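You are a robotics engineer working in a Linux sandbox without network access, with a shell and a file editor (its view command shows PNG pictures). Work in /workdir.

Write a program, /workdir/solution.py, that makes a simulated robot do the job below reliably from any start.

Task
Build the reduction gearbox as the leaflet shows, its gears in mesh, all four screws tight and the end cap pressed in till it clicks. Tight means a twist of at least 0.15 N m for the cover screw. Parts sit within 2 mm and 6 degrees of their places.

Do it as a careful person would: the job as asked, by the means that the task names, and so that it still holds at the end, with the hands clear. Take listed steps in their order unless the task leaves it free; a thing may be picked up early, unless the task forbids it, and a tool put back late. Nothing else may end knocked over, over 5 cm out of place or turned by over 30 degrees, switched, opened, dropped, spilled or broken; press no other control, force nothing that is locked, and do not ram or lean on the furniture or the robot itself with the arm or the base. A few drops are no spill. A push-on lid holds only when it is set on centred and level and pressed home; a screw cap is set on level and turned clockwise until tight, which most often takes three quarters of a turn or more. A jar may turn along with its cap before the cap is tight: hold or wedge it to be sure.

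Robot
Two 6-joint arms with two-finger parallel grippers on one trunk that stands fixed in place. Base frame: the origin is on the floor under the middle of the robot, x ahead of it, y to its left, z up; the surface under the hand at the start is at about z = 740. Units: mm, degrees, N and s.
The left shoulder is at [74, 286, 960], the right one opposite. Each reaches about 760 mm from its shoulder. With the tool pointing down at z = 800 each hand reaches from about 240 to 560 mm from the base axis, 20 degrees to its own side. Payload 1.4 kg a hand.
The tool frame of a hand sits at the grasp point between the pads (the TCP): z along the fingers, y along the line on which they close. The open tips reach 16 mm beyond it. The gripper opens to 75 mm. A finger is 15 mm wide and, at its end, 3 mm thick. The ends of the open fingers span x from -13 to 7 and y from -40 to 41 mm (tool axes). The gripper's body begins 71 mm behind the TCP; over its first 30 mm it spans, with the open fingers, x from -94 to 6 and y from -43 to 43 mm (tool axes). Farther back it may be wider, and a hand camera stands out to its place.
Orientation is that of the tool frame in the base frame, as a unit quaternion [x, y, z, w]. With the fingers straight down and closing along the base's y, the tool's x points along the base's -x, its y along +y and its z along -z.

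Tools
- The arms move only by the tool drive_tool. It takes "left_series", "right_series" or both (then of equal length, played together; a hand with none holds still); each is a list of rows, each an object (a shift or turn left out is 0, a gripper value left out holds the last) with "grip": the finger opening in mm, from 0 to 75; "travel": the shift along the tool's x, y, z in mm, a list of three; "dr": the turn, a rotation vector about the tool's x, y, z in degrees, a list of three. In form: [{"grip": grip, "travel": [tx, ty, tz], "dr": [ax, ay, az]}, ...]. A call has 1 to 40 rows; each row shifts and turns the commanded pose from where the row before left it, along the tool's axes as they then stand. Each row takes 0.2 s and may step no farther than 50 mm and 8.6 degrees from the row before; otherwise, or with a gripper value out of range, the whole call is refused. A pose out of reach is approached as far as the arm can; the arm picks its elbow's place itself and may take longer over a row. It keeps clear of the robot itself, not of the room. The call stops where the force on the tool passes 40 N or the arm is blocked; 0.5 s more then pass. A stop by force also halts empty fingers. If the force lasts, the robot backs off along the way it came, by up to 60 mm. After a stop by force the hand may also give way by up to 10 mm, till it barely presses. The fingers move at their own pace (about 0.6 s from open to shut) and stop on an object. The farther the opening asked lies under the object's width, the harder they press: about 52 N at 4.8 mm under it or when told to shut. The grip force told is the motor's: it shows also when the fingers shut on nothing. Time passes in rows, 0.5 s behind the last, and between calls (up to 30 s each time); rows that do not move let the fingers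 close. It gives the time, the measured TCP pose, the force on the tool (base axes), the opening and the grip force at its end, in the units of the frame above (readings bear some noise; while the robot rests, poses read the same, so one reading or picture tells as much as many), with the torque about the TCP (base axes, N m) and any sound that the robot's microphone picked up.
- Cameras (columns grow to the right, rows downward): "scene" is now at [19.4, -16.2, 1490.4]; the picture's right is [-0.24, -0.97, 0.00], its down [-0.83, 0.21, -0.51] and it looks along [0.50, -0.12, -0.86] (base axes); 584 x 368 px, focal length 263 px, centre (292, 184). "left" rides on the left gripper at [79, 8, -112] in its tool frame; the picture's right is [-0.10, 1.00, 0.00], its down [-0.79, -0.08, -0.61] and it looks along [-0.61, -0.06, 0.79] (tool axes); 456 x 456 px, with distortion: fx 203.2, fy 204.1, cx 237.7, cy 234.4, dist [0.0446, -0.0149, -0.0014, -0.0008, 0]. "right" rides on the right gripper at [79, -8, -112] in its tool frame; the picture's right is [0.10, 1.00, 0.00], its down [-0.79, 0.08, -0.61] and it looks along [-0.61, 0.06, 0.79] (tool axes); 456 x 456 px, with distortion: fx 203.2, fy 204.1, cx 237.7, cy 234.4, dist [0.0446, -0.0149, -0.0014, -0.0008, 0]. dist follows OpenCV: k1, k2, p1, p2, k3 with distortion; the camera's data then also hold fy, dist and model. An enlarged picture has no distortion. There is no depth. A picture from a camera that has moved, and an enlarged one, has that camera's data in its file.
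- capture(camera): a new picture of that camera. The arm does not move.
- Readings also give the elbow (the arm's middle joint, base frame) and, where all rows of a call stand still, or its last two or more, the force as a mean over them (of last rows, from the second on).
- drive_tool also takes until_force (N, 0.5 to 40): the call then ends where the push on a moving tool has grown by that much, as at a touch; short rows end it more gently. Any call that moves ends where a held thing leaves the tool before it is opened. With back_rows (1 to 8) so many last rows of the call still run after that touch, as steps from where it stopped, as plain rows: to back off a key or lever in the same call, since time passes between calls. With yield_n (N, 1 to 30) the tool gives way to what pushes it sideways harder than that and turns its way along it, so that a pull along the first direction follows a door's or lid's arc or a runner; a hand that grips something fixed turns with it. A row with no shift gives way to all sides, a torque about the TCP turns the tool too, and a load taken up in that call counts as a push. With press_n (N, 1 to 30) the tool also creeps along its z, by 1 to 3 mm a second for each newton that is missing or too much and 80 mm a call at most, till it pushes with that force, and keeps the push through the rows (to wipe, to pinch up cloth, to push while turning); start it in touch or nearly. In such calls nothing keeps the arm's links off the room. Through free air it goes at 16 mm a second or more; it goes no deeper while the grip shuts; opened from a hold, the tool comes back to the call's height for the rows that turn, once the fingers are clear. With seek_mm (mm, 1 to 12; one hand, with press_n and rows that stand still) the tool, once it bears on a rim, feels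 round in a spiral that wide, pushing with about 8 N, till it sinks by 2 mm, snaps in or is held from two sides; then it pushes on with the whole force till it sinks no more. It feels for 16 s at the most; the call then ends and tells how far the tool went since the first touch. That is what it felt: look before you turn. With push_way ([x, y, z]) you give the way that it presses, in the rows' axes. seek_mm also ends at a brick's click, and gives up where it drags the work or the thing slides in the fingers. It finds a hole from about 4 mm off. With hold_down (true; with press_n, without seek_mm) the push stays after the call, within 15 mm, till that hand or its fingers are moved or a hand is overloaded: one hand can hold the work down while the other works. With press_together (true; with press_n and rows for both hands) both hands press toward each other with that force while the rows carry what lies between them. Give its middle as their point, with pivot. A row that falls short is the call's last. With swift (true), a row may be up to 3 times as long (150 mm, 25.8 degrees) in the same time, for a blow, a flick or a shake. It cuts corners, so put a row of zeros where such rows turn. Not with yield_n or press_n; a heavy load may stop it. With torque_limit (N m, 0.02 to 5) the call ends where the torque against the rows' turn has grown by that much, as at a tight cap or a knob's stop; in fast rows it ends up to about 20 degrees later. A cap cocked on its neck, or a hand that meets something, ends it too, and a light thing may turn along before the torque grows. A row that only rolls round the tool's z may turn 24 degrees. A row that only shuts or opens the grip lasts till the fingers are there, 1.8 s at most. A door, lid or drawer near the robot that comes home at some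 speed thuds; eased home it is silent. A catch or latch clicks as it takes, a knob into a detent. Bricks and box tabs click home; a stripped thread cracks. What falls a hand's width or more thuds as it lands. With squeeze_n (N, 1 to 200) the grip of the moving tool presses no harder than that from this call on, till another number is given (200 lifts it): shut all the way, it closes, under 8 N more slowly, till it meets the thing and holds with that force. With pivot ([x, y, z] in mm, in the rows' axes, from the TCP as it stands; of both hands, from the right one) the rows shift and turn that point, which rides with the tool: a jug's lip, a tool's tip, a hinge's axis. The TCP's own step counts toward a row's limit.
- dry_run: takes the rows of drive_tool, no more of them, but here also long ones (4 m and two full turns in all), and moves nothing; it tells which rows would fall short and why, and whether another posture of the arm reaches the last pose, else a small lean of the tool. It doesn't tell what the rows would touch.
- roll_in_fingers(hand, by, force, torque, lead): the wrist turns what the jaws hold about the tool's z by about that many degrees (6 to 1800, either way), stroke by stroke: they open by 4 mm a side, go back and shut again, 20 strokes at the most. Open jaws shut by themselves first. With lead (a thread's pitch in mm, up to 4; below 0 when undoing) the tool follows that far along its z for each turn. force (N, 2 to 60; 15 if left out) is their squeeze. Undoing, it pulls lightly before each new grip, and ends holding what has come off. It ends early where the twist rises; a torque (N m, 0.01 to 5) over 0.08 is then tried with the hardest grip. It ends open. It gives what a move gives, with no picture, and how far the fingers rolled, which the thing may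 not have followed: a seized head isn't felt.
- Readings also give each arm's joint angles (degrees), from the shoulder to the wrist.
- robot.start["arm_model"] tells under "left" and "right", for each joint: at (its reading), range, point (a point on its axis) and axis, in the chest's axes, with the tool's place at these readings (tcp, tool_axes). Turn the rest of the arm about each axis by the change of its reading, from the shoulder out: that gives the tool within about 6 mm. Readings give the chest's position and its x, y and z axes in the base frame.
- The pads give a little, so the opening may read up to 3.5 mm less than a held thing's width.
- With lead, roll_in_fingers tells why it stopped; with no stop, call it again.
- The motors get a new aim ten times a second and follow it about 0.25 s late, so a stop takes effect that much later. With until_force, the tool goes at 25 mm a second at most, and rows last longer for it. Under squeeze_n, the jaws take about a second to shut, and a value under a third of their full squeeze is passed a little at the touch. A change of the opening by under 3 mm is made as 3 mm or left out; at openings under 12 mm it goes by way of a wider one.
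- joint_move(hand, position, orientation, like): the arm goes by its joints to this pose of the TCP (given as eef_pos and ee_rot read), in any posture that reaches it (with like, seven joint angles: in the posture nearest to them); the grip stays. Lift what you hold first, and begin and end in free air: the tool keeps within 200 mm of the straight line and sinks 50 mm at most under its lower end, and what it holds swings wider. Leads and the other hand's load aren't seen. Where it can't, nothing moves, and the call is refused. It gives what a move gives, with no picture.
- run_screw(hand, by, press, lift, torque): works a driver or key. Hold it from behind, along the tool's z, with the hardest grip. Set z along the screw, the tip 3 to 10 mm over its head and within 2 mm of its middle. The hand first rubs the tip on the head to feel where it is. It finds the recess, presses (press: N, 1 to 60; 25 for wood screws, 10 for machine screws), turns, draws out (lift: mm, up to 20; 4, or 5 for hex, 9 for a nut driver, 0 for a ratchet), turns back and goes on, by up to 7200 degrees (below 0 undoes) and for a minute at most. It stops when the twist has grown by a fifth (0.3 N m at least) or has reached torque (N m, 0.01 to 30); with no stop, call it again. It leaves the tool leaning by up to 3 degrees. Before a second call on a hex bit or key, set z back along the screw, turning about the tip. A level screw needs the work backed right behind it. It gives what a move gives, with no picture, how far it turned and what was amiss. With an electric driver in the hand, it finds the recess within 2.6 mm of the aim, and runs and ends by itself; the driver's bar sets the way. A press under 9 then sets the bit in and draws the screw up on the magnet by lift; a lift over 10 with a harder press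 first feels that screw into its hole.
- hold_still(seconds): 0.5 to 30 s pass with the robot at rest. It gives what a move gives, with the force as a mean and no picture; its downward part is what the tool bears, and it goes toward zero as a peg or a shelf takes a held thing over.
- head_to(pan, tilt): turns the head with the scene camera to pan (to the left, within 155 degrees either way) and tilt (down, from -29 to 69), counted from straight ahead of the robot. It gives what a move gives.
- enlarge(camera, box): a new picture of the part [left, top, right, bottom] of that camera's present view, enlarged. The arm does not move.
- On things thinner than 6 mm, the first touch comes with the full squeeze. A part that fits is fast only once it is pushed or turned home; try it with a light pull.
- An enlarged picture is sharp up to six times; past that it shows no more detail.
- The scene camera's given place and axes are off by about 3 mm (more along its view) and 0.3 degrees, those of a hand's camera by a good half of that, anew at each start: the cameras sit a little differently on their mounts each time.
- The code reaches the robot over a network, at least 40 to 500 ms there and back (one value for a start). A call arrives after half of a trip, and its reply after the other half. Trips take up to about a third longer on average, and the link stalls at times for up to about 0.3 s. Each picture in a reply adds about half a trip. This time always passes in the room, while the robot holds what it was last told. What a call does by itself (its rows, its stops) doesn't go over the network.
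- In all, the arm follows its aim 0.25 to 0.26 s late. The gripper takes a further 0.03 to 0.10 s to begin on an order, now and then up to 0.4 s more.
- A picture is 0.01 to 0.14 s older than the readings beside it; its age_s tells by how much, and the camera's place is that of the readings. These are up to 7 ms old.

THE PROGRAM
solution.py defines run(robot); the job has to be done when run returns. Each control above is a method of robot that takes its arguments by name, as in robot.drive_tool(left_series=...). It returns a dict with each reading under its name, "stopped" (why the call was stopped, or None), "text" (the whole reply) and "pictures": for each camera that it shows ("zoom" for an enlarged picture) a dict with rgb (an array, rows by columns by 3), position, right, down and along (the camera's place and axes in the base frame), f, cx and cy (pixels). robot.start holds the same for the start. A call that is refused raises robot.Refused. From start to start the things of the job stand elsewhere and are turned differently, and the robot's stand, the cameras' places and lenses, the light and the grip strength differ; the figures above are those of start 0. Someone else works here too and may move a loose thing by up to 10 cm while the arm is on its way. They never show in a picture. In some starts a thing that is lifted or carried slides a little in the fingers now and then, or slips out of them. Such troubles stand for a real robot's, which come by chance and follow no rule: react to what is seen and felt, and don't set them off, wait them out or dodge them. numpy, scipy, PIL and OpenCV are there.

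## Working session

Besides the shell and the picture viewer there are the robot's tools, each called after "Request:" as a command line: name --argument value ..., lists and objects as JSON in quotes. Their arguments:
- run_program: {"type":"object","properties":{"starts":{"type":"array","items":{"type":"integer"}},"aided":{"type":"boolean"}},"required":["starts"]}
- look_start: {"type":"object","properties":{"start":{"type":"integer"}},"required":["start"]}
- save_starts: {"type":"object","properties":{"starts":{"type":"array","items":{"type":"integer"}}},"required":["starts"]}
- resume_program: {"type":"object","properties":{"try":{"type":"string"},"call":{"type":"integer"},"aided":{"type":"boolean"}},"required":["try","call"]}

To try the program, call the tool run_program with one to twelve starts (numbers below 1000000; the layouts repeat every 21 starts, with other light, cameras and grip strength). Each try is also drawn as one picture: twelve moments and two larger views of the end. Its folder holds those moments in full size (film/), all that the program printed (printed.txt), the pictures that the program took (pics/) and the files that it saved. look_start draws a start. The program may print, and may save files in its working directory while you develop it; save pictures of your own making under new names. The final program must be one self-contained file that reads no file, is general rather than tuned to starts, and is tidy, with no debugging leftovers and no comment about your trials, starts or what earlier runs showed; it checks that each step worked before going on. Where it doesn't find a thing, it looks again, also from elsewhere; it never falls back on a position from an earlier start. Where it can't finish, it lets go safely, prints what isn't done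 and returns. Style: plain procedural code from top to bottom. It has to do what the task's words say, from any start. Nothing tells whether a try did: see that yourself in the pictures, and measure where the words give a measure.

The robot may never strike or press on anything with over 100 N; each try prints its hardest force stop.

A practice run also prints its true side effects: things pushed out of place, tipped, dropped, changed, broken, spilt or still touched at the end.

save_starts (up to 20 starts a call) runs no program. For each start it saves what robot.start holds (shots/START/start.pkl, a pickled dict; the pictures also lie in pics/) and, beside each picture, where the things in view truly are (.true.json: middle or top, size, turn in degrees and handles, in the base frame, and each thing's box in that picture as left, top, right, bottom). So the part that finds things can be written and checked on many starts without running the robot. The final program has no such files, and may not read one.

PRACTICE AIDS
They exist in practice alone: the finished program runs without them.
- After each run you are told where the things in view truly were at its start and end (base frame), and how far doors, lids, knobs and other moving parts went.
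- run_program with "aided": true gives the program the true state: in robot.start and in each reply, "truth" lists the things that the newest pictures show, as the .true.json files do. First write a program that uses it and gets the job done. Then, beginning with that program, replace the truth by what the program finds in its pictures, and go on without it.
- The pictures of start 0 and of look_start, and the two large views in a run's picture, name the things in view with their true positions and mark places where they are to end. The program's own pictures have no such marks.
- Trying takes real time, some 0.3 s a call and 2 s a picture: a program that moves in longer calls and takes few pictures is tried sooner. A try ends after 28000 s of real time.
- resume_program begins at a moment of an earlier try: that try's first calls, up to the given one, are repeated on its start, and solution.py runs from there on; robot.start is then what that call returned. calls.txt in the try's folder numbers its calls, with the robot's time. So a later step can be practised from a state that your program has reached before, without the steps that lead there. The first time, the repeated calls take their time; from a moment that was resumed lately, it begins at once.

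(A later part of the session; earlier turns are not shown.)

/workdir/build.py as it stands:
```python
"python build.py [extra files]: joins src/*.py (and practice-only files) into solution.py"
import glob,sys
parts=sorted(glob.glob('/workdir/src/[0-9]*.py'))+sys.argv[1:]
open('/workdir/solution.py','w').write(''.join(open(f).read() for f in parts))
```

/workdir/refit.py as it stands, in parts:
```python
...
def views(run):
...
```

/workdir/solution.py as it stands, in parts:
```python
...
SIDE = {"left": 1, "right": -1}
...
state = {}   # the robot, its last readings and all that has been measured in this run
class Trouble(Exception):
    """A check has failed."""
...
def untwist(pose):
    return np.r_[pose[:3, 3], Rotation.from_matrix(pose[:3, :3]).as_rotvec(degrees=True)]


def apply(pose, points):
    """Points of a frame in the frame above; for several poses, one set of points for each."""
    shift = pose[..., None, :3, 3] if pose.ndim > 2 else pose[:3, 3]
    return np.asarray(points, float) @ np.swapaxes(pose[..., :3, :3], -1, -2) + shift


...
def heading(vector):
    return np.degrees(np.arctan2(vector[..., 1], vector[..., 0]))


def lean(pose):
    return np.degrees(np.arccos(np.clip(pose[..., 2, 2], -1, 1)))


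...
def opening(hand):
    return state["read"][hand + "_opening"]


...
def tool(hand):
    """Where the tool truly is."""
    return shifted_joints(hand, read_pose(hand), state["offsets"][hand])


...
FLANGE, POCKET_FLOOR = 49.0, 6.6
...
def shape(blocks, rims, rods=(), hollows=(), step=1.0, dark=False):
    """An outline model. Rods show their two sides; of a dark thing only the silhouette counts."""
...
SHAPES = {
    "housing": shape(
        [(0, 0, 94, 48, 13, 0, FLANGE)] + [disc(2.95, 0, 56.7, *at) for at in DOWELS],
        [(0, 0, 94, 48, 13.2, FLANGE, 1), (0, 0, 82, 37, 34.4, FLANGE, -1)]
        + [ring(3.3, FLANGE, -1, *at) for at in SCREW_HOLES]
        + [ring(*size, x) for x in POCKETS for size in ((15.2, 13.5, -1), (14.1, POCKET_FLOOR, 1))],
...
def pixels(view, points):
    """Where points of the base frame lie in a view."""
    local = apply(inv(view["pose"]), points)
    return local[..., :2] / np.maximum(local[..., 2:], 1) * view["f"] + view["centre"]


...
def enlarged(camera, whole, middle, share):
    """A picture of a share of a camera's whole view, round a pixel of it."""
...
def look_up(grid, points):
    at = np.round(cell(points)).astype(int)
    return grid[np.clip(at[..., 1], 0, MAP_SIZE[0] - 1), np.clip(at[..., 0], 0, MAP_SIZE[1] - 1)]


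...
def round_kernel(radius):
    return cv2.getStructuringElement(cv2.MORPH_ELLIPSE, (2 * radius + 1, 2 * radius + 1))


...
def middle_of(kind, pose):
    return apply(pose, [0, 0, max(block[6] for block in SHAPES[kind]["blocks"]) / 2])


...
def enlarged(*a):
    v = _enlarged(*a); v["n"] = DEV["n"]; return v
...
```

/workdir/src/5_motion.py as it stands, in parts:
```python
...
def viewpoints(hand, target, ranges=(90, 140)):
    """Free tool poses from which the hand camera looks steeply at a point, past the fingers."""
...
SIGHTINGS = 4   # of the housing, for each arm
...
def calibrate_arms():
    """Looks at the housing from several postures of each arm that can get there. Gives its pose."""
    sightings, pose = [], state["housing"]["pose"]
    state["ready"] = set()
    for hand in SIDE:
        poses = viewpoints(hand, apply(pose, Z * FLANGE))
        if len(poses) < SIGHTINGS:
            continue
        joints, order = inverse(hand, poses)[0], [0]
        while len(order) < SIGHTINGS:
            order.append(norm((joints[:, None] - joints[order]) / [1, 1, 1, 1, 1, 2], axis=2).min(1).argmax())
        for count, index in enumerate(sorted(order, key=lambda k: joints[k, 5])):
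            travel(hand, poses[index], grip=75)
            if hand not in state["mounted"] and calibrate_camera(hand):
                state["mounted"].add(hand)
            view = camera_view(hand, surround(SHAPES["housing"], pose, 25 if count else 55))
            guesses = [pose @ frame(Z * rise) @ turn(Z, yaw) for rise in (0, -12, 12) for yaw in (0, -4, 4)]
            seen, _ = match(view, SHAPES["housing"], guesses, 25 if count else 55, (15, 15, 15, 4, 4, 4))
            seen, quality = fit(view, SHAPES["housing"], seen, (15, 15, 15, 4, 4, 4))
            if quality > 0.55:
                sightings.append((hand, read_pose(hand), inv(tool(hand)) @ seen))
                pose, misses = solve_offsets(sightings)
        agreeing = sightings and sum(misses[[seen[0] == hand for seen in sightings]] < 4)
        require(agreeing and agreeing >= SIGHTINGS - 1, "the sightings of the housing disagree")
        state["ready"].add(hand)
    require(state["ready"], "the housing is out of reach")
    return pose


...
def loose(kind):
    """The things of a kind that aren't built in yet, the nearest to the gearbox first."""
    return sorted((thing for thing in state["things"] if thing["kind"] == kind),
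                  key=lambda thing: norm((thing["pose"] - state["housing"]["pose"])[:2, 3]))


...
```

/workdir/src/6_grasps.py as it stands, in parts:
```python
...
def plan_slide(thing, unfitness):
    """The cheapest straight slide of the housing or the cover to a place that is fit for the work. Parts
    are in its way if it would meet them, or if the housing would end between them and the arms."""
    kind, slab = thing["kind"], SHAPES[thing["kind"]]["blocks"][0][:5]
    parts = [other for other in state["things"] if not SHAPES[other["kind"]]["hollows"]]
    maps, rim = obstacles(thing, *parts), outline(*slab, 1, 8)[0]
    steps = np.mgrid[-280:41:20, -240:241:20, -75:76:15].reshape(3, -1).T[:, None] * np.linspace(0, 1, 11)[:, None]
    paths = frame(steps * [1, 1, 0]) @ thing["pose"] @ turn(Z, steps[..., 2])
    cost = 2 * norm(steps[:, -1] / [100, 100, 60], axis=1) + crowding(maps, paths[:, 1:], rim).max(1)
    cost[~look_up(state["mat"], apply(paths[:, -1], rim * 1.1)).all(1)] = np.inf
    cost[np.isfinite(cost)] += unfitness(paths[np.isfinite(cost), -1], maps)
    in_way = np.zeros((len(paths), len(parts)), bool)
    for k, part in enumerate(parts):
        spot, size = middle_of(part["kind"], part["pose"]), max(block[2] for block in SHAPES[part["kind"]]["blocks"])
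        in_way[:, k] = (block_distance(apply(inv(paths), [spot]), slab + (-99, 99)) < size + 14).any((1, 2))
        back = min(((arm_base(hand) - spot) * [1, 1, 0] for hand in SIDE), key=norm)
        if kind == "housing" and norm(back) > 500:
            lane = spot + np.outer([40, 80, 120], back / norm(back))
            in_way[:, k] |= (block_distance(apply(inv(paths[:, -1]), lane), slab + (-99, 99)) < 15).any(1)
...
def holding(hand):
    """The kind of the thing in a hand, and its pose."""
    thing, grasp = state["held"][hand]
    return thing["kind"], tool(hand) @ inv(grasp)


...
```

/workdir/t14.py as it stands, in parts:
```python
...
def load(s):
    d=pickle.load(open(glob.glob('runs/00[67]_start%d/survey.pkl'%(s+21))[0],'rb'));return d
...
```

View /workdir/v/a.png

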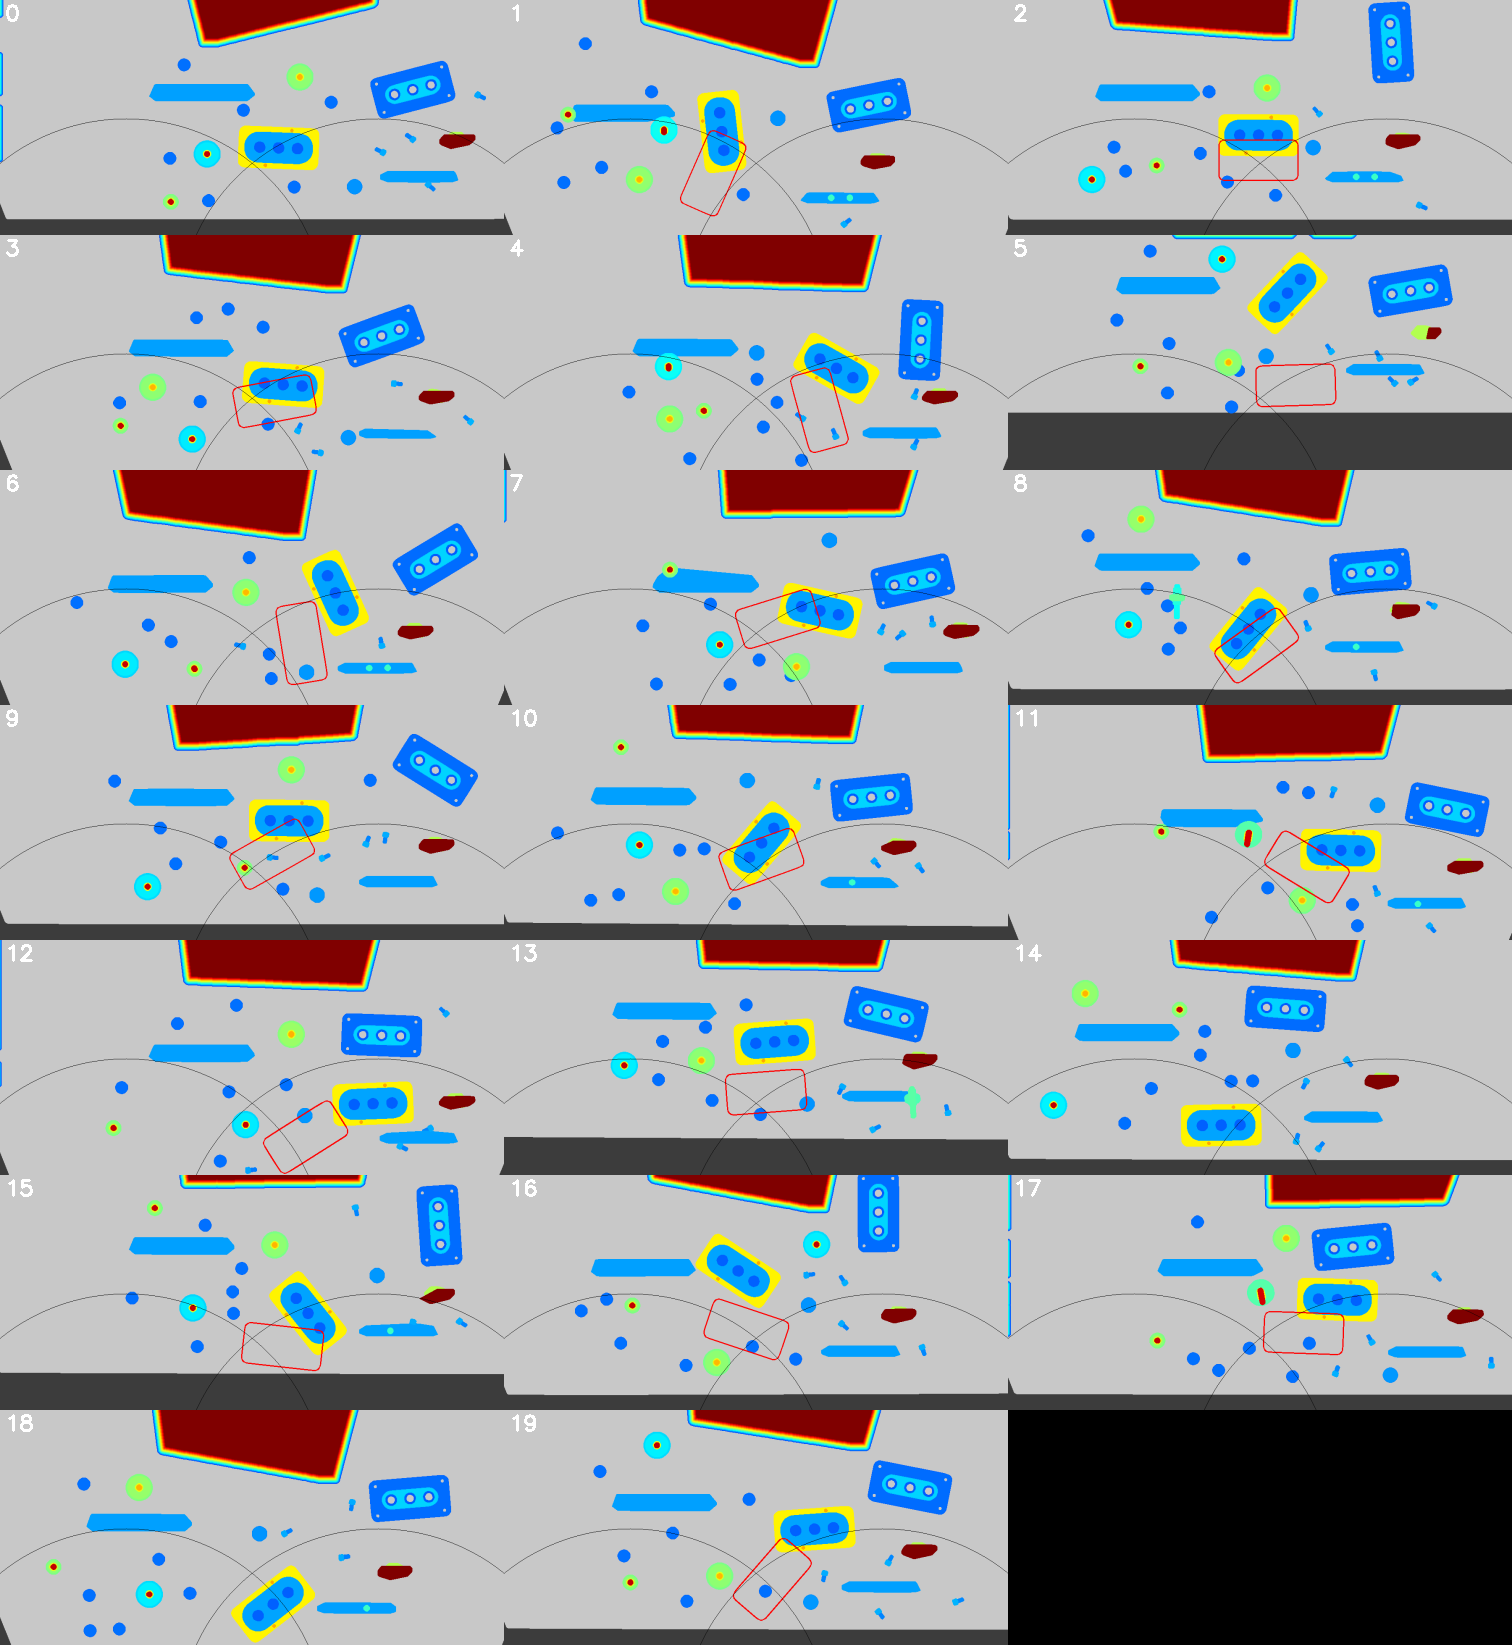

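```bash
cd /workdir; python - <<'EOF'
def sub(f,a,b,n=1):
    s=open(f).read(); assert a in s,(f,a); open(f,'w').write(s.replace(a,b,n))
sub('src/6_grasps.py','''    cost[~look_up(state["mat"], apply(paths[:, -1], rim * 1.1)).all(1)] = np.inf
''','''    for margin, price in ((8, np.inf), (20, 1), (35, 1)):
        cost[~look_up(cv2.erode(state["mat"].astype("u1"), round_kernel(margin)), apply(paths[:, -1], rim)).all(1)] += price
''')
sub('src/5_motion.py','''    state["ready"] = set()
    for hand in SIDE:
        poses = viewpoints(hand, apply(pose, Z * FLANGE))
        if len(poses) < SIGHTINGS:
            continue
''','''    state["ready"], views = set(), {hand: viewpoints(hand, apply(pose, Z * FLANGE)) for hand in SIDE}
    for hand, poses in views.items():
        if len(poses) < np.clip(max(map(len, views.values())), SIGHTINGS, 12):
            continue
''')
EOF
cat > tests/log.py <<'EOF'


# ======== practice-only logging
import pickle, time, os, traceback, gzip
np.set_printoptions(suppress=True, precision=2, linewidth=200)
DEV = {"n": 0, "fits": [], "step": -1, "resume": None, "until": 99, "troubles": 0}
def log(*a): print("[%d %.0fs]" % (DEV["n"], state.get("read", {}).get("clock", 0)), *a, file=open("log.txt", "a"))
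def wrap(f):
    old = globals()[f.__name__[1:]]
    globals()[f.__name__[1:]] = lambda *a, **k: f(old, *a, **k)
def _trouble(self, *a):
    DEV["troubles"] += 1
    log("TROUBLE", *a, "<", [fr.name for fr in traceback.extract_stack()[:-1] if fr.name[0] not in "_<" and "solution" in fr.filename][::-1][:6])
    Exception.__init__(self, *a)
Trouble.__init__ = _trouble
@wrap
def _call(old, control, **k):
    DEV["n"] += 1
    r = old(control, **k)
    if r.get("heard"): log("HEARD", r["heard"])
    if r.get("stopped"): log("STOP", r["stopped"][:90])
    return r
@wrap
def _enlarged(old, *a):
    v = old(*a); v["n"] = DEV["n"]; return v
@wrap
def _fit(old, view, model, pose, *a, **k):
    r = old(view, model, pose, *a, **k)
    if "n" in view:
        kind = [n for n, m in SHAPES.items() if m is model]
        DEV["fits"].append((view["n"], kind[0] if kind else list(state["built"]) if "parts" in model else model, view["pose"], view["f"], view["centre"], r[0], r[1], pose, np.packbits(view["free"] > 0.5) if not DEV["fits"] or DEV["fits"][-1][0] != view["n"] else None))
    return r
def save(name):
    keep = {k: v for k, v in state.items() if k != "robot"}
    keep["read"] = {k: v for k, v in state["read"].items() if k != "pictures"}
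    keep["lens"] = {k: dict(v, rgb=np.zeros(v["rgb"].shape[:2] + (0,)), free=None) for k, v in state["lens"].items()}
    pickle.dump((DEV["n"], keep), gzip.open("%s.pkl.gz" % name, "wb", compresslevel=1))
def restore(robot, path):
    DEV["n"], keep = pickle.load(gzip.open(path, "rb"))
    state.update(keep, robot=robot)
    state["read"].update({k: v for k, v in robot.start.items() if k != "pictures"})
def dump(): pickle.dump(DEV["fits"], open("fits.pkl", "wb"))
@wrap
def _wake(old, robot):
    if DEV["resume"]: restore(robot, "/workdir/runs/%s/step%d.pkl.gz" % DEV["resume"])
    else: old(robot)
@wrap
def _persist(old, step, *a):
    DEV["step"] += 1
    if DEV["resume"] and DEV["step"] < DEV["resume"][1]: return None
    if DEV["step"] > DEV["until"]: return "enough"
    save("step%d" % DEV["step"]); log("==== STEP", DEV["step"], *a[:1])
    try: return old(step, *a)
    finally: dump()
def guarded(f):
    def run(robot):
        try: f(robot)
        except Exception: log(traceback.format_exc()); print(traceback.format_exc()[-300:])
        finally: dump(); log("END built", len(state["built"]), "troubles", DEV["troubles"])
    return run
run = guarded(run)
def F(hand, what=""):
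    r = state["read"]; log(what, "at", tool(hand)[:3, 3].round(1), "F", r[hand + "_contact_force"], "T", r[hand + "_wrist_torque"], "open", opening(hand), r[hand + "_grip_force"])
def rel(pose, H=None):
    H = state["housing"]["pose"] if H is None else H
    p = inv(H) @ pose
    return "%s lean %.1f" % (p[:3, 3].round(2), lean(p))
def snap(hand, size=1.0):
    c = tool(hand) @ state["mount"][hand]; w = dict(state["lens"][hand], pose=c)
    enlarged(hand, w, pixels(w, apply(tool(hand), [0, 0, 16])), size); log(" snap")
@wrap
def _look(old, hand, model, poses, *a, **k):
    r = old(hand, model, poses, *a, **k)
    log("   look", hand[0], ([n for n, m in SHAPES.items() if m is model] + ["gearbox"])[0], "q %.2f" % max(f[6] for f in DEV["fits"][-3:] if f[0] == DEV["n"]), None if r is None else untwist(inv(poses[0]) @ r).round(1))
    return r
@wrap
def _sink(old, hand, seen, heights):
    for h in heights:
        ok = old(hand, seen, [h]); log("  sink", h, "ok" if ok else "BLOCKED", rel(holding(hand)[1], seen), state["read"][hand + "_contact_force"])
        if not ok: return False
    return True
@wrap
def _align(old, hand, seat, height, *a, **k):
    r = old(hand, seat, height, *a, **k); log("  aligned", height, rel(holding(hand)[1], r)); return r
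@wrap
def _plan_carry(old, thing, *a, **k):
    t = time.process_time(); p = old(thing, *a, **k)
    log(" plan", thing["kind"], thing["pose"][:3, 3].round(), "lean %.0f" % lean(thing["pose"]), p["hand"], "cost %.2f" % p["cost"], "final" if p["final"] else "stage %s lean %.0f" % (p["target"][:3, 3].round(), lean(p["target"])),
        "w", p["width"], "gap", p["gap"], "tilts %.0f %.0f" % tuple(np.degrees(np.arcsin(-(q @ p["grasp"])[2, 0])) for q in (thing["pose"], p["target"])), "%.1fs" % (time.process_time() - t))
    return p
@wrap
def _plan_slide(old, thing, *a):
    t = time.process_time(); p = old(thing, *a)
    if np.isfinite(p["cost"]): log(" SLIDE plan", thing["kind"], p["hand"], "%.1f" % p["cost"], p["path"][0][:2, 3].round(), "->", p["path"][-1][:2, 3].round(), "yaw %.0f -> %.0f" % tuple(heading(p["path"][k][:3, 0]) for k in (0, -1)), "w", p["width"], "at", p["grasp"][:2, 3].round(), "tilt %.0f" % (180 - lean(p["grasp"])), [t["kind"] for t in p["in way"]], "%.1fs" % (time.process_time() - t))
    else: log(" SLIDE plan none")
    return p
@wrap
def _pick(old, plan):
    log(" PICK", plan["thing"]["kind"], plan["hand"])
    old(plan)
    log("  picked", opening(plan["hand"]), state["read"][plan["hand"] + "_grip_force"], untwist(inv(plan["grasp"]) @ state["held"][plan["hand"]][1]).round(1))
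@wrap
def _straining(old, hand, pose, load):
    log("   strain", load.round(1), "at", tool(hand)[:3, 3].round(1), "aim-here", (pose - tool(hand))[:3, 3].round(1), untwist(pose @ inv(tool(hand)))[5].round(1), "F", state["read"][hand + "_contact_force"], "open", opening(hand))
    return old(hand, pose, load)
@wrap
def _survey(old, tiles):
    t = time.process_time(); old(tiles)
    log(" SURVEY %.0fs" % (time.process_time() - t), "yaw %.1f" % heading(state["housing"]["pose"][:3, 0]), " ".join("%s%s%s" % (t["kind"][:3], middle_of(t["kind"], t["pose"])[:2].round().astype(int), "L%.0f" % lean(t["pose"]) if lean(t["pose"]) > 3 else "") for t in state["things"]))
@wrap
def _scan(old, kind):
    log(" SCAN", kind); old(kind); log(" scanned", [t["pose"][:3, 3].round() for t in loose(kind)])
@wrap
def _solve_offsets(old, s):
    r = old(s); log("   offsets", s[-1][0], state["offsets"][s[-1][0]].round(1), "misses", r[1].round(1)); return r
@wrap
def _inspect(old, hand, thing):
    r = old(hand, thing); log("  INSPECT", thing["kind"], rel(thing["pose"])); return r
@wrap
def _plan_strokes(old, foot, maps):
    r = old(foot, maps); log("  strokes", r[0], "tilt %.0f" % (180 - lean(r[1])), "range", 10 * len(r[2]) - 10); return r
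@wrap
def _set_down(old, hand, target):
    log(" SET DOWN", target[:3, 3].round(), "lean %.0f" % lean(target)); old(hand, target)
@wrap
def _drive(old, hand, poses, *a, **k):
    r = old(hand, poses, *a, **k)
    if "torque_limit" in k: log("   stroke", (inv(tool(hand)) @ poses[-1])[:3, 3].round(1), "z %.1f" % poses[-1][2, 3], opening(hand), r[hand + "_wrist_torque"][2])
    return r
EOF
python build.py tests/log.py; python -c "import ast;ast.parse(open('/workdir/solution.py').read())"
```

```text
(no output)
```

Request:
run_program --starts '[56,60,49,42]'

```text
start 56: the program ran to its end; ended at 769 s after 350 calls; force stops 0; side effects: none; picture: runs/030_start56/film.png
truly, at the start (base frame, mm): gearbox housing middle [380.0, 93.0, 769.0], turned -89.0 degrees; sealed bearing middle [548.0, 143.0, 744.0], turned -41.0 degrees; sealed bearing middle [486.0, 18.0, 744.0], turned 74.0 degrees; sealed bearing middle [468.0, 260.0, 744.0], turned -33.0 degrees; sealed bearing middle [485.0, 69.0, 744.0], turned -78.0 degrees; sealed bearing middle [384.0, 322.0, 744.0], turned 75.0 degrees; sealed bearing middle [604.0, 133.0, 744.0], turned 98.0 degrees; output shaft middle [427.0, 492.0, 780.0], turned -99.0 degrees; input pinion shaft middle [655.0, 193.0, 780.0], turned 80.0 degrees; gearbox cover middle [655.0, -59.0, 749.0], turned 86.0 degrees; end cap middle [559.0, -78.0, 746.0], turned 104.0 degrees; cover screw middle [480.0, -106.0, 745.0], turned 100.0 degrees; cover screw middle [349.0, -87.0, 745.0], turned -67.0 degrees; cover screw middle [330.0, -143.0, 745.0], turned -93.0 degrees; cover screw middle [532.0, -210.0, 745.0], turned 166.0 degrees; red hex key middle [490.0, -290.0, 796.0], turned -90.0 degrees
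truly, at the end (base frame, mm): gearbox housing middle [380.0, 93.0, 769.0], turned -89.0 degrees; sealed bearing middle [380.0, 138.0, 751.0], turned -52.0 degrees; sealed bearing middle [468.0, 260.0, 744.0], turned -33.0 degrees; sealed bearing middle [381.0, 48.0, 751.0], turned -89.0 degrees; sealed bearing middle [384.0, 322.0, 744.0], turned 75.0 degrees; sealed bearing middle [604.0, 133.0, 744.0], turned 98.0 degrees; output shaft middle [380.0, 138.0, 788.0], turned -154.0 degrees; cluster gear shaft middle [380.0, 92.0, 776.0], turned -74.0 degrees; input pinion shaft middle [381.0, 48.0, 788.0], turned 62.0 degrees; gearbox cover middle [655.0, -59.0, 749.0], turned 86.0 degrees; end cap middle [559.0, -78.0, 746.0], turned 104.0 degrees; cover screw middle [480.0, -106.0, 745.0], turned 100.0 degrees; cover screw middle [349.0, -87.0, 745.0], turned -67.0 degrees; cover screw middle [330.0, -143.0, 745.0], turned -93.0 degrees; cover screw middle [532.0, -210.0, 745.0], turned 166.0 degrees
Stopped because no cover is found. Not done: cover, cover bearing, cover bearing, cover bearing, screw, screw, screw, screw, end cap.

start 60: the program ran to its end; ended at 715 s after 366 calls; force stops 0; side effects: none; picture: runs/030_start60/film.png
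truly, at the start (base frame, mm): gearbox housing middle [359.0, -50.0, 769.0], turned 128.0 degrees; sealed bearing middle [465.0, 222.0, 744.0], turned -69.0 degrees; sealed bearing middle [299.0, 315.0, 744.0], turned -117.0 degrees; sealed bearing middle [295.0, 384.0, 744.0], turned -148.0 degrees; sealed bearing middle [378.0, 386.0, 744.0], turned 60.0 degrees; sealed bearing middle [384.0, 148.0, 744.0], turned 145.0 degrees; sealed bearing middle [642.0, 399.0, 744.0], turned 16.0 degrees; output shaft middle [381.0, 244.0, 780.0], turned -155.0 degrees; cluster gear shaft middle [634.0, 268.0, 768.0], turned -78.0 degrees; input pinion shaft middle [445.0, 470.0, 780.0], turned 155.0 degrees; gearbox cover middle [611.0, -375.0, 749.0], turned 95.0 degrees; end cap middle [526.0, -17.0, 746.0], turned -105.0 degrees; cover screw middle [530.0, -82.0, 745.0], turned -116.0 degrees; cover screw middle [471.0, -219.0, 745.0], turned -135.0 degrees; cover screw middle [350.0, -272.0, 756.0], turned -90.0 degrees; cover screw middle [594.0, -236.0, 745.0], turned 118.0 degrees
truly, at the end (base frame, mm): gearbox housing middle [359.0, -50.0, 769.0], turned 128.0 degrees; sealed bearing middle [359.0, -49.0, 751.0], turned -106.0 degrees; sealed bearing middle [331.0, -14.0, 751.0], turned -170.0 degrees; sealed bearing middle [295.0, 384.0, 744.0], turned -148.0 degrees; sealed bearing middle [378.0, 386.0, 744.0], turned 60.0 degrees; sealed bearing middle [386.0, -85.0, 751.0], turned 120.0 degrees; sealed bearing middle [642.0, 399.0, 744.0], turned 16.0 degrees; output shaft middle [331.0, -14.0, 788.0], turned -176.0 degrees; cluster gear shaft middle [359.0, -49.0, 776.0], turned -129.0 degrees; input pinion shaft middle [386.0, -85.0, 788.0], turned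 88.0 degrees; gearbox cover middle [611.0, -375.0, 749.0], turned 95.0 degrees; end cap middle [526.0, -17.0, 746.0], turned -105.0 degrees; cover screw middle [530.0, -82.0, 745.0], turned -116.0 degrees; cover screw middle [471.0, -219.0, 745.0], turned -135.0 degrees; cover screw middle [350.0, -272.0, 756.0], turned -90.0 degrees; cover screw middle [594.0, -236.0, 745.0], turned 118.0 degrees
Stopped because no cover is found. Not done: cover, cover bearing, cover bearing, cover bearing, screw, screw, screw, screw, end cap.

start 49: the program ran to its end; ended at 1362 s after 783 calls; force stops 0; side effects: none; picture: runs/030_start49/film.png
truly, at the start (base frame, mm): gearbox housing middle [486.0, -152.0, 769.0], turned -103.0 degrees; sealed bearing middle [370.0, -7.0, 744.0], turned -110.0 degrees; sealed bearing middle [502.0, 108.0, 744.0], turned 61.0 degrees; sealed bearing middle [312.0, 62.0, 744.0], turned -163.0 degrees; sealed bearing middle [332.0, -83.0, 744.0], turned 28.0 degrees; sealed bearing middle [312.0, 237.0, 744.0], turned 97.0 degrees; sealed bearing middle [452.0, 269.0, 744.0], turned 116.0 degrees; output shaft middle [405.0, 86.0, 780.0], turned -178.0 degrees; cluster gear shaft middle [352.0, -96.0, 768.0], turned -64.0 degrees; input pinion shaft middle [584.0, 204.0, 780.0], turned -177.0 degrees; gearbox cover middle [554.0, -372.0, 749.0], turned 102.0 degrees; end cap middle [654.0, -175.0, 746.0], turned 133.0 degrees; cover screw middle [443.0, -300.0, 745.0], turned -74.0 degrees; cover screw middle [427.0, -343.0, 745.0], turned 79.0 degrees; cover screw middle [460.0, -419.0, 745.0], turned -43.0 degrees; cover screw middle [506.0, -535.0, 745.0], turned -97.0 degrees
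truly, at the end (base frame, mm): gearbox housing middle [461.0, -75.0, 769.0], turned -81.0 degrees; sealed bearing middle [467.0, -119.0, 751.0], turned -88.0 degrees; sealed bearing middle [461.0, -75.0, 751.0], turned 23.0 degrees; sealed bearing middle [454.0, -30.0, 751.0], turned -171.0 degrees; sealed bearing middle [467.0, -119.0, 800.0], turned 20.0 degrees; sealed bearing middle [454.0, -30.0, 800.0], turned 59.0 degrees; sealed bearing middle [461.0, -75.0, 800.0], turned 61.0 degrees; output shaft middle [454.0, -30.0, 788.0], turned 164.0 degrees; cluster gear shaft middle [461.0, -75.0, 776.0], turned -71.0 degrees; gearbox cover middle [461.0, -75.0, 799.0], turned 99.0 degrees; end cap middle [654.0, -175.0, 746.0], turned 133.0 degrees; cover screw middle [507.0, -149.0, 794.0], turned -129.0 degrees; cover screw middle [396.0, -235.0, 745.0], turned 130.0 degrees; cover screw middle [460.0, -419.0, 745.0], turned -43.0 degrees; cover screw middle [506.0, -535.0, 745.0], turned -97.0 degrees; red hex key middle [440.0, -490.0, 796.0], turned -90.0 degrees
Stopped because the part doesn't sit in the fingers as it should. Not done: screw, screw, screw, end cap.

start 42: the program ran to its end; ended at 686 s after 416 calls; force stops 2, the hardest at 55 N; side effects: none; picture: runs/030_start42/film.png
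truly, at the start (base frame, mm): gearbox housing middle [469.0, -63.0, 769.0], turned 88.0 degrees; sealed bearing middle [578.0, -189.0, 744.0], turned 119.0 degrees; sealed bearing middle [444.0, 195.0, 744.0], turned 5.0 degrees; sealed bearing middle [559.0, 20.0, 744.0], turned 156.0 degrees; sealed bearing middle [667.0, 161.0, 744.0], turned 147.0 degrees; sealed bearing middle [376.0, -101.0, 744.0], turned -180.0 degrees; sealed bearing middle [343.0, 103.0, 744.0], turned -141.0 degrees; output shaft middle [454.0, 106.0, 780.0], turned 137.0 degrees; cluster gear shaft middle [637.0, -114.0, 768.0], turned 160.0 degrees; input pinion shaft middle [340.0, 192.0, 780.0], turned -163.0 degrees; gearbox cover middle [607.0, -382.0, 749.0], turned 105.0 degrees; end cap middle [376.0, -244.0, 746.0], turned -134.0 degrees; cover screw middle [461.0, -305.0, 745.0], turned 116.0 degrees; cover screw middle [493.0, -376.0, 745.0], turned 0.0 degrees; cover screw middle [377.0, -423.0, 745.0], turned 1.0 degrees; cover screw middle [591.0, -543.0, 745.0], turned -170.0 degrees
truly, at the end (base frame, mm): gearbox housing middle [453.0, -55.0, 769.0], turned 101.0 degrees; sealed bearing middle [444.0, 195.0, 744.0], turned 5.0 degrees; sealed bearing middle [461.0, -99.0, 751.0], turned 123.0 degrees; sealed bearing middle [667.0, 161.0, 744.0], turned 147.0 degrees; sealed bearing middle [453.0, -55.0, 751.0], turned -165.0 degrees; sealed bearing middle [461.0, -99.0, 800.0], turned -176.0 degrees; output shaft middle [444.0, -10.0, 788.0], turned 139.0 degrees; cluster gear shaft middle [453.0, -55.0, 776.0], turned 164.0 degrees; input pinion shaft middle [461.0, -99.0, 788.0], turned 162.0 degrees; gearbox cover middle [453.0, -55.0, 799.0], turned -79.0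 degrees; end cap middle [376.0, -244.0, 746.0], turned -134.0 degrees; cover screw middle [461.0, -305.0, 745.0], turned 116.0 degrees; cover screw middle [493.0, -376.0, 745.0], turned 0.0 degrees; cover screw middle [377.0, -423.0, 745.0], turned 1.0 degrees; cover screw middle [591.0, -543.0, 745.0], turned -170.0 degrees; red hex key middle [490.0, -490.0, 796.0], turned -90.0 degrees
Stopped because the bearing isn't where it was. Not done: cover bearing, cover bearing, cover bearing, screw, screw, screw, screw, end cap.
```

```bash
cd /workdir; ls; ls runs | tail -20; wc -l src/*.py; cat runs/030_start56/log.txt | tail -80
```

```text
arm0.py
build.py
dev.py
fits23.pkl
fits24.pkl
fits44.pkl
head.py
kin.py
kin0.py
layouts.py
mont.py
pics
refit.py
runs
shape.py
shots
show.py
solution.py
src
src_bak1
start0
t1.py
t10.py
t11.py
t12.py
t13.py
t14.py
t15.py
t16.py
t17.py
t18.py
t19.py
t2.py
t20.py
t21.py
t22.py
t23.py
t24.py
t3.py
t3b.py
t4.py
t5.py
t6.py
t7.py
t8.py
t9.py
tests
v
vis0.py
014_start39
015_start35
016_start35
017_start35
018_start35
019_start35
020_start35
021_start35
022_start35
023_start35
024_start35
025_start35
026_start35
027_start35
028_start35
029_start35
030_start42
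030_start49
030_start56
030_start60
  197 src/1_base.py
  147 src/2_shapes.py
  193 src/3_vision.py
  215 src/4_survey.py
  250 src/5_motion.py
  321 src/6_grasps.py
  264 src/7_steps.py
   28 src/9_run.py
 1615 total
[138 266s]  plan cluster [683. 436. 740.] lean 2 left cost 2.10 final w 17.1 gap 6 tilts 42 42 0.1s
[138 266s]  PICK cluster left
[140 273s]    look l cluster q 0.90 [ 2.1  5.5  0.7 -1.  -1.1  0. ]
[142 275s]    look l cluster q 0.78 [-0.7  2.1  0.1  0.1 -0.2  0. ]
[144 279s]   picked 16.0 50.2 [-2.  -1.8 -0.8  0.  -0.2  0.1]
[146 283s]    look l cluster q 0.74 [ 0.2 -1.5  0.   0.4  0.2 -0. ]
[147 283s]    look l gearbox q 0.90 [-0.3 -2.2  1.4 -0.3  0.5  0.3]
[148 283s]    look l gearbox q 0.89 [-0.4 -0.3  1.5 -0.3  0.4 -0. ]
[150 288s]    look l gearbox q 0.91 [ 0.4 -0.8  1.9 -0.4  0.4  0.2]
[150 288s]   aligned 62 [-1.52 -0.24 59.66] lean 0.5
[151 288s]    look l gearbox q 0.92 [-0.3 -0.3  1.9 -0.4  0.4  0. ]
[153 292s]    look l gearbox q 0.92 [-0.5  0.7  1.7 -0.4  0.2  0.1]
[155 294s]    look l gearbox q 0.94 [-1.8  0.7  1.5 -0.4  0.3 -0.3]
[157 297s]    look l gearbox q 0.93 [-0.1 -0.3  1.7 -0.5  0.2 -0. ]
[159 299s]    look l gearbox q 0.94 [-0.3 -0.6  2.1 -0.5  0.3 -0. ]
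[159 299s]   aligned 16 [-0.44 -0.39 15.43] lean 0.3
[160 302s]   sink 8 ok [-0.07  1.    9.18] lean 0.4 [-0.4, -0.6, -2.1]
[161 304s]   sink 3 ok [ 0.58 -0.63  2.25] lean 0.2 [-0.2, 0.4, -1.1]
[162 306s]   sink -1 ok [0.48 0.69 0.16] lean 0.3 [-1.5, -0.1, 1.3]
[165 309s]    look l gearbox q 0.88 [ 0.1 -0.1  1.1 -0.2  0.3  0. ]
[166 309s]    look l cluster q 0.89 [ 1.3 -0.5 -2.5  0.1  0.8 -0. ]
[166 309s]   INSPECT cluster [-0.95 -2.07  6.36] lean 0.1
[166 309s] ==== STEP 6 pinion
[166 309s]  plan pinion [652. 209. 740.] lean 0 left cost 1.54 final w 11.6 gap 6 tilts 35 35 0.4s
[166 309s]  PICK pinion left
[168 315s]    look l pinion q 0.84 [ 4.4  3.2 -1.3  0.4 -0.8 -0. ]
[170 317s]    look l pinion q 0.78 [-0.5  0.9 -0.2 -0.  -0.2  0. ]
[172 319s]    look l pinion q 0.78 [ 1.   2.   1.3  0.1 -0.1 -0. ]
[174 322s]    look l pinion q 0.81 [-0.5  0.1 -1.  -0.   0.1 -0. ]
[177 327s]   picked 10.6 50.0 [-4.1  1.1 -2.6  0.   0.   0. ]
[179 330s]    look l pinion q 0.77 [ 0.  -0.2  0.4 -0.9  0.4  0. ]
[180 330s]    look l gearbox q 0.95 [-0.5 -1.1  1.4 -0.2 -0.3  0.7]
[181 330s]    look l gearbox q 0.96 [ 0.3 -0.1  1.3 -0.2 -0.3  0. ]
[183 335s]    look l gearbox q 0.93 [-0.5  0.1  1.8 -0.3 -0.3 -0.1]
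[183 335s]   aligned 62 [-0.44  1.95 61.19] lean 0.3
[184 335s]    look l gearbox q 0.94 [ 0.3 -0.3  1.7 -0.4 -0.3 -0. ]
[186 339s]    look l gearbox q 0.97 [ 0.5 -0.2  0.6 -0.2  0.3 -0.4]
[188 342s]    look l gearbox q 0.96 [-0.4 -0.   0.9 -0.3  0.3 -0. ]
[190 344s]    look l gearbox q 0.96 [ 0.6 -1.   1.3 -0.3  0.3  0.1]
[192 347s]    look l gearbox q 0.96 [-0.6 -0.9  1.3 -0.4  0.3  0.1]
[192 347s]   aligned 16 [-1.29 -0.7  15.2 ] lean 0.1
[193 350s]   sink 8 BLOCKED [ 0.26 -0.71 10.5 ] lean 0.2 [-0.9, -0.2, 1.1]
[195 352s]    look l pinion q 0.74 [ 0.1  0.3  0.   0.2 -0.1  0. ]
[196 352s]    look l gearbox q 0.96 [ 0.3  0.3  1.4 -0.2  0.4 -0. ]
[198 355s]    look l gearbox q 0.97 [-1.8  0.3  1.2 -0.5  0.2 -0.1]
[200 358s]    look l gearbox q 0.94 [-0.4 -0.1  0.8 -0.4  0.3 -0.1]
[202 360s]    look l gearbox q 0.92 [-0.3 -1.2  0.9 -0.6  0.2  0.2]
[204 363s]    look l gearbox q 0.93 [ 0.   0.2  0.8 -0.4  0.4 -0.4]
[204 363s]   aligned 16 [ 2.11 -1.27 17.03] lean 0.3
[205 366s]   sink 8 ok [1.59 0.28 9.64] lean 0.2 [0.3, -0.9, -1.1]
[206 368s]   sink 3 ok [ 0.8  -0.06  2.48] lean 0.3 [-0.2, -0.1, 0.9]
[207 369s]   sink -1 ok [ 1.16  0.71 -0.01] lean 0.3 [-0.3, 0.5, 0.1]
[210 372s]    look l gearbox q 0.96 [ 0.3 -1.   0.7 -0.4  0.   0.6]
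[211 372s]    look l pinion q 0.81 [-1.5 -0.5 -0.8 -0.5  0.6 -0. ]
[211 372s]   INSPECT pinion [-44.99  -0.04   6.96] lean 0.5
[211 372s] ==== STEP 7 cover
[211 372s]  SCAN cover
[229 424s]  scanned []
[229 424s] TROUBLE no cover is found < ['require', 'install', 'persist', 'run', 'run']
[236 431s]  SURVEY 11s yaw 92.8 hou[380 102] bea[462 271] bea[377 331] bea[601 147] cap[563 -64] scr[ 337 -135]L77 scr[354 -79]L77 scr[484 -94]L78 scr[ 539 -197]L78
[236 431s]  SCAN cover
[253 490s]  scanned []
[253 490s] TROUBLE no cover is found < ['require', 'install', 'persist', 'run', 'run']
[260 497s]  SURVEY 11s yaw 92.7 hou[380 102] bea[462 271] bea[601 147] bea[377 331] cap[563 -63] scr[ 337 -135]L77 scr[354 -79]L77 scr[484 -94]L79 scr[ 539 -196]L78
[260 497s]  SCAN cover
[277 557s]  scanned []
[277 557s] TROUBLE no cover is found < ['require', 'install', 'persist', 'run', 'run']
[284 564s]  SURVEY 12s yaw 92.8 hou[380 102] bea[462 271] bea[602 147] bea[377 331] cap[563 -64] scr[ 337 -135]L76 scr[354 -79]L77 scr[484 -94]L78 scr[ 539 -197]L78
[284 564s]  SCAN cover
[301 625s]  scanned []
[301 625s] TROUBLE no cover is found < ['require', 'install', 'persist', 'run', 'run']
[308 632s]  SURVEY 12s yaw 92.7 hou[380 102] bea[462 271] bea[377 331] bea[602 147] cap[563 -64] scr[ 337 -135]L76 scr[354 -79]L77 scr[484 -94]L79 scr[ 539 -196]L78
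[308 632s]  SCAN cover
[325 692s]  scanned []
[325 692s] TROUBLE no cover is found < ['require', 'install', 'persist', 'run', 'run']
[332 699s]  SURVEY 13s yaw 92.8 hou[380 102] bea[462 271] bea[601 147] bea[377 331] cap[563 -64] scr[ 337 -135]L77 scr[354 -79]L77 scr[484 -94]L78 scr[ 539 -197]L78
[332 699s]  SCAN cover
[349 761s]  scanned []
[349 761s] TROUBLE no cover is found < ['require', 'install', 'persist', 'run', 'run']
[350 769s] END built 6 troubles 7
```

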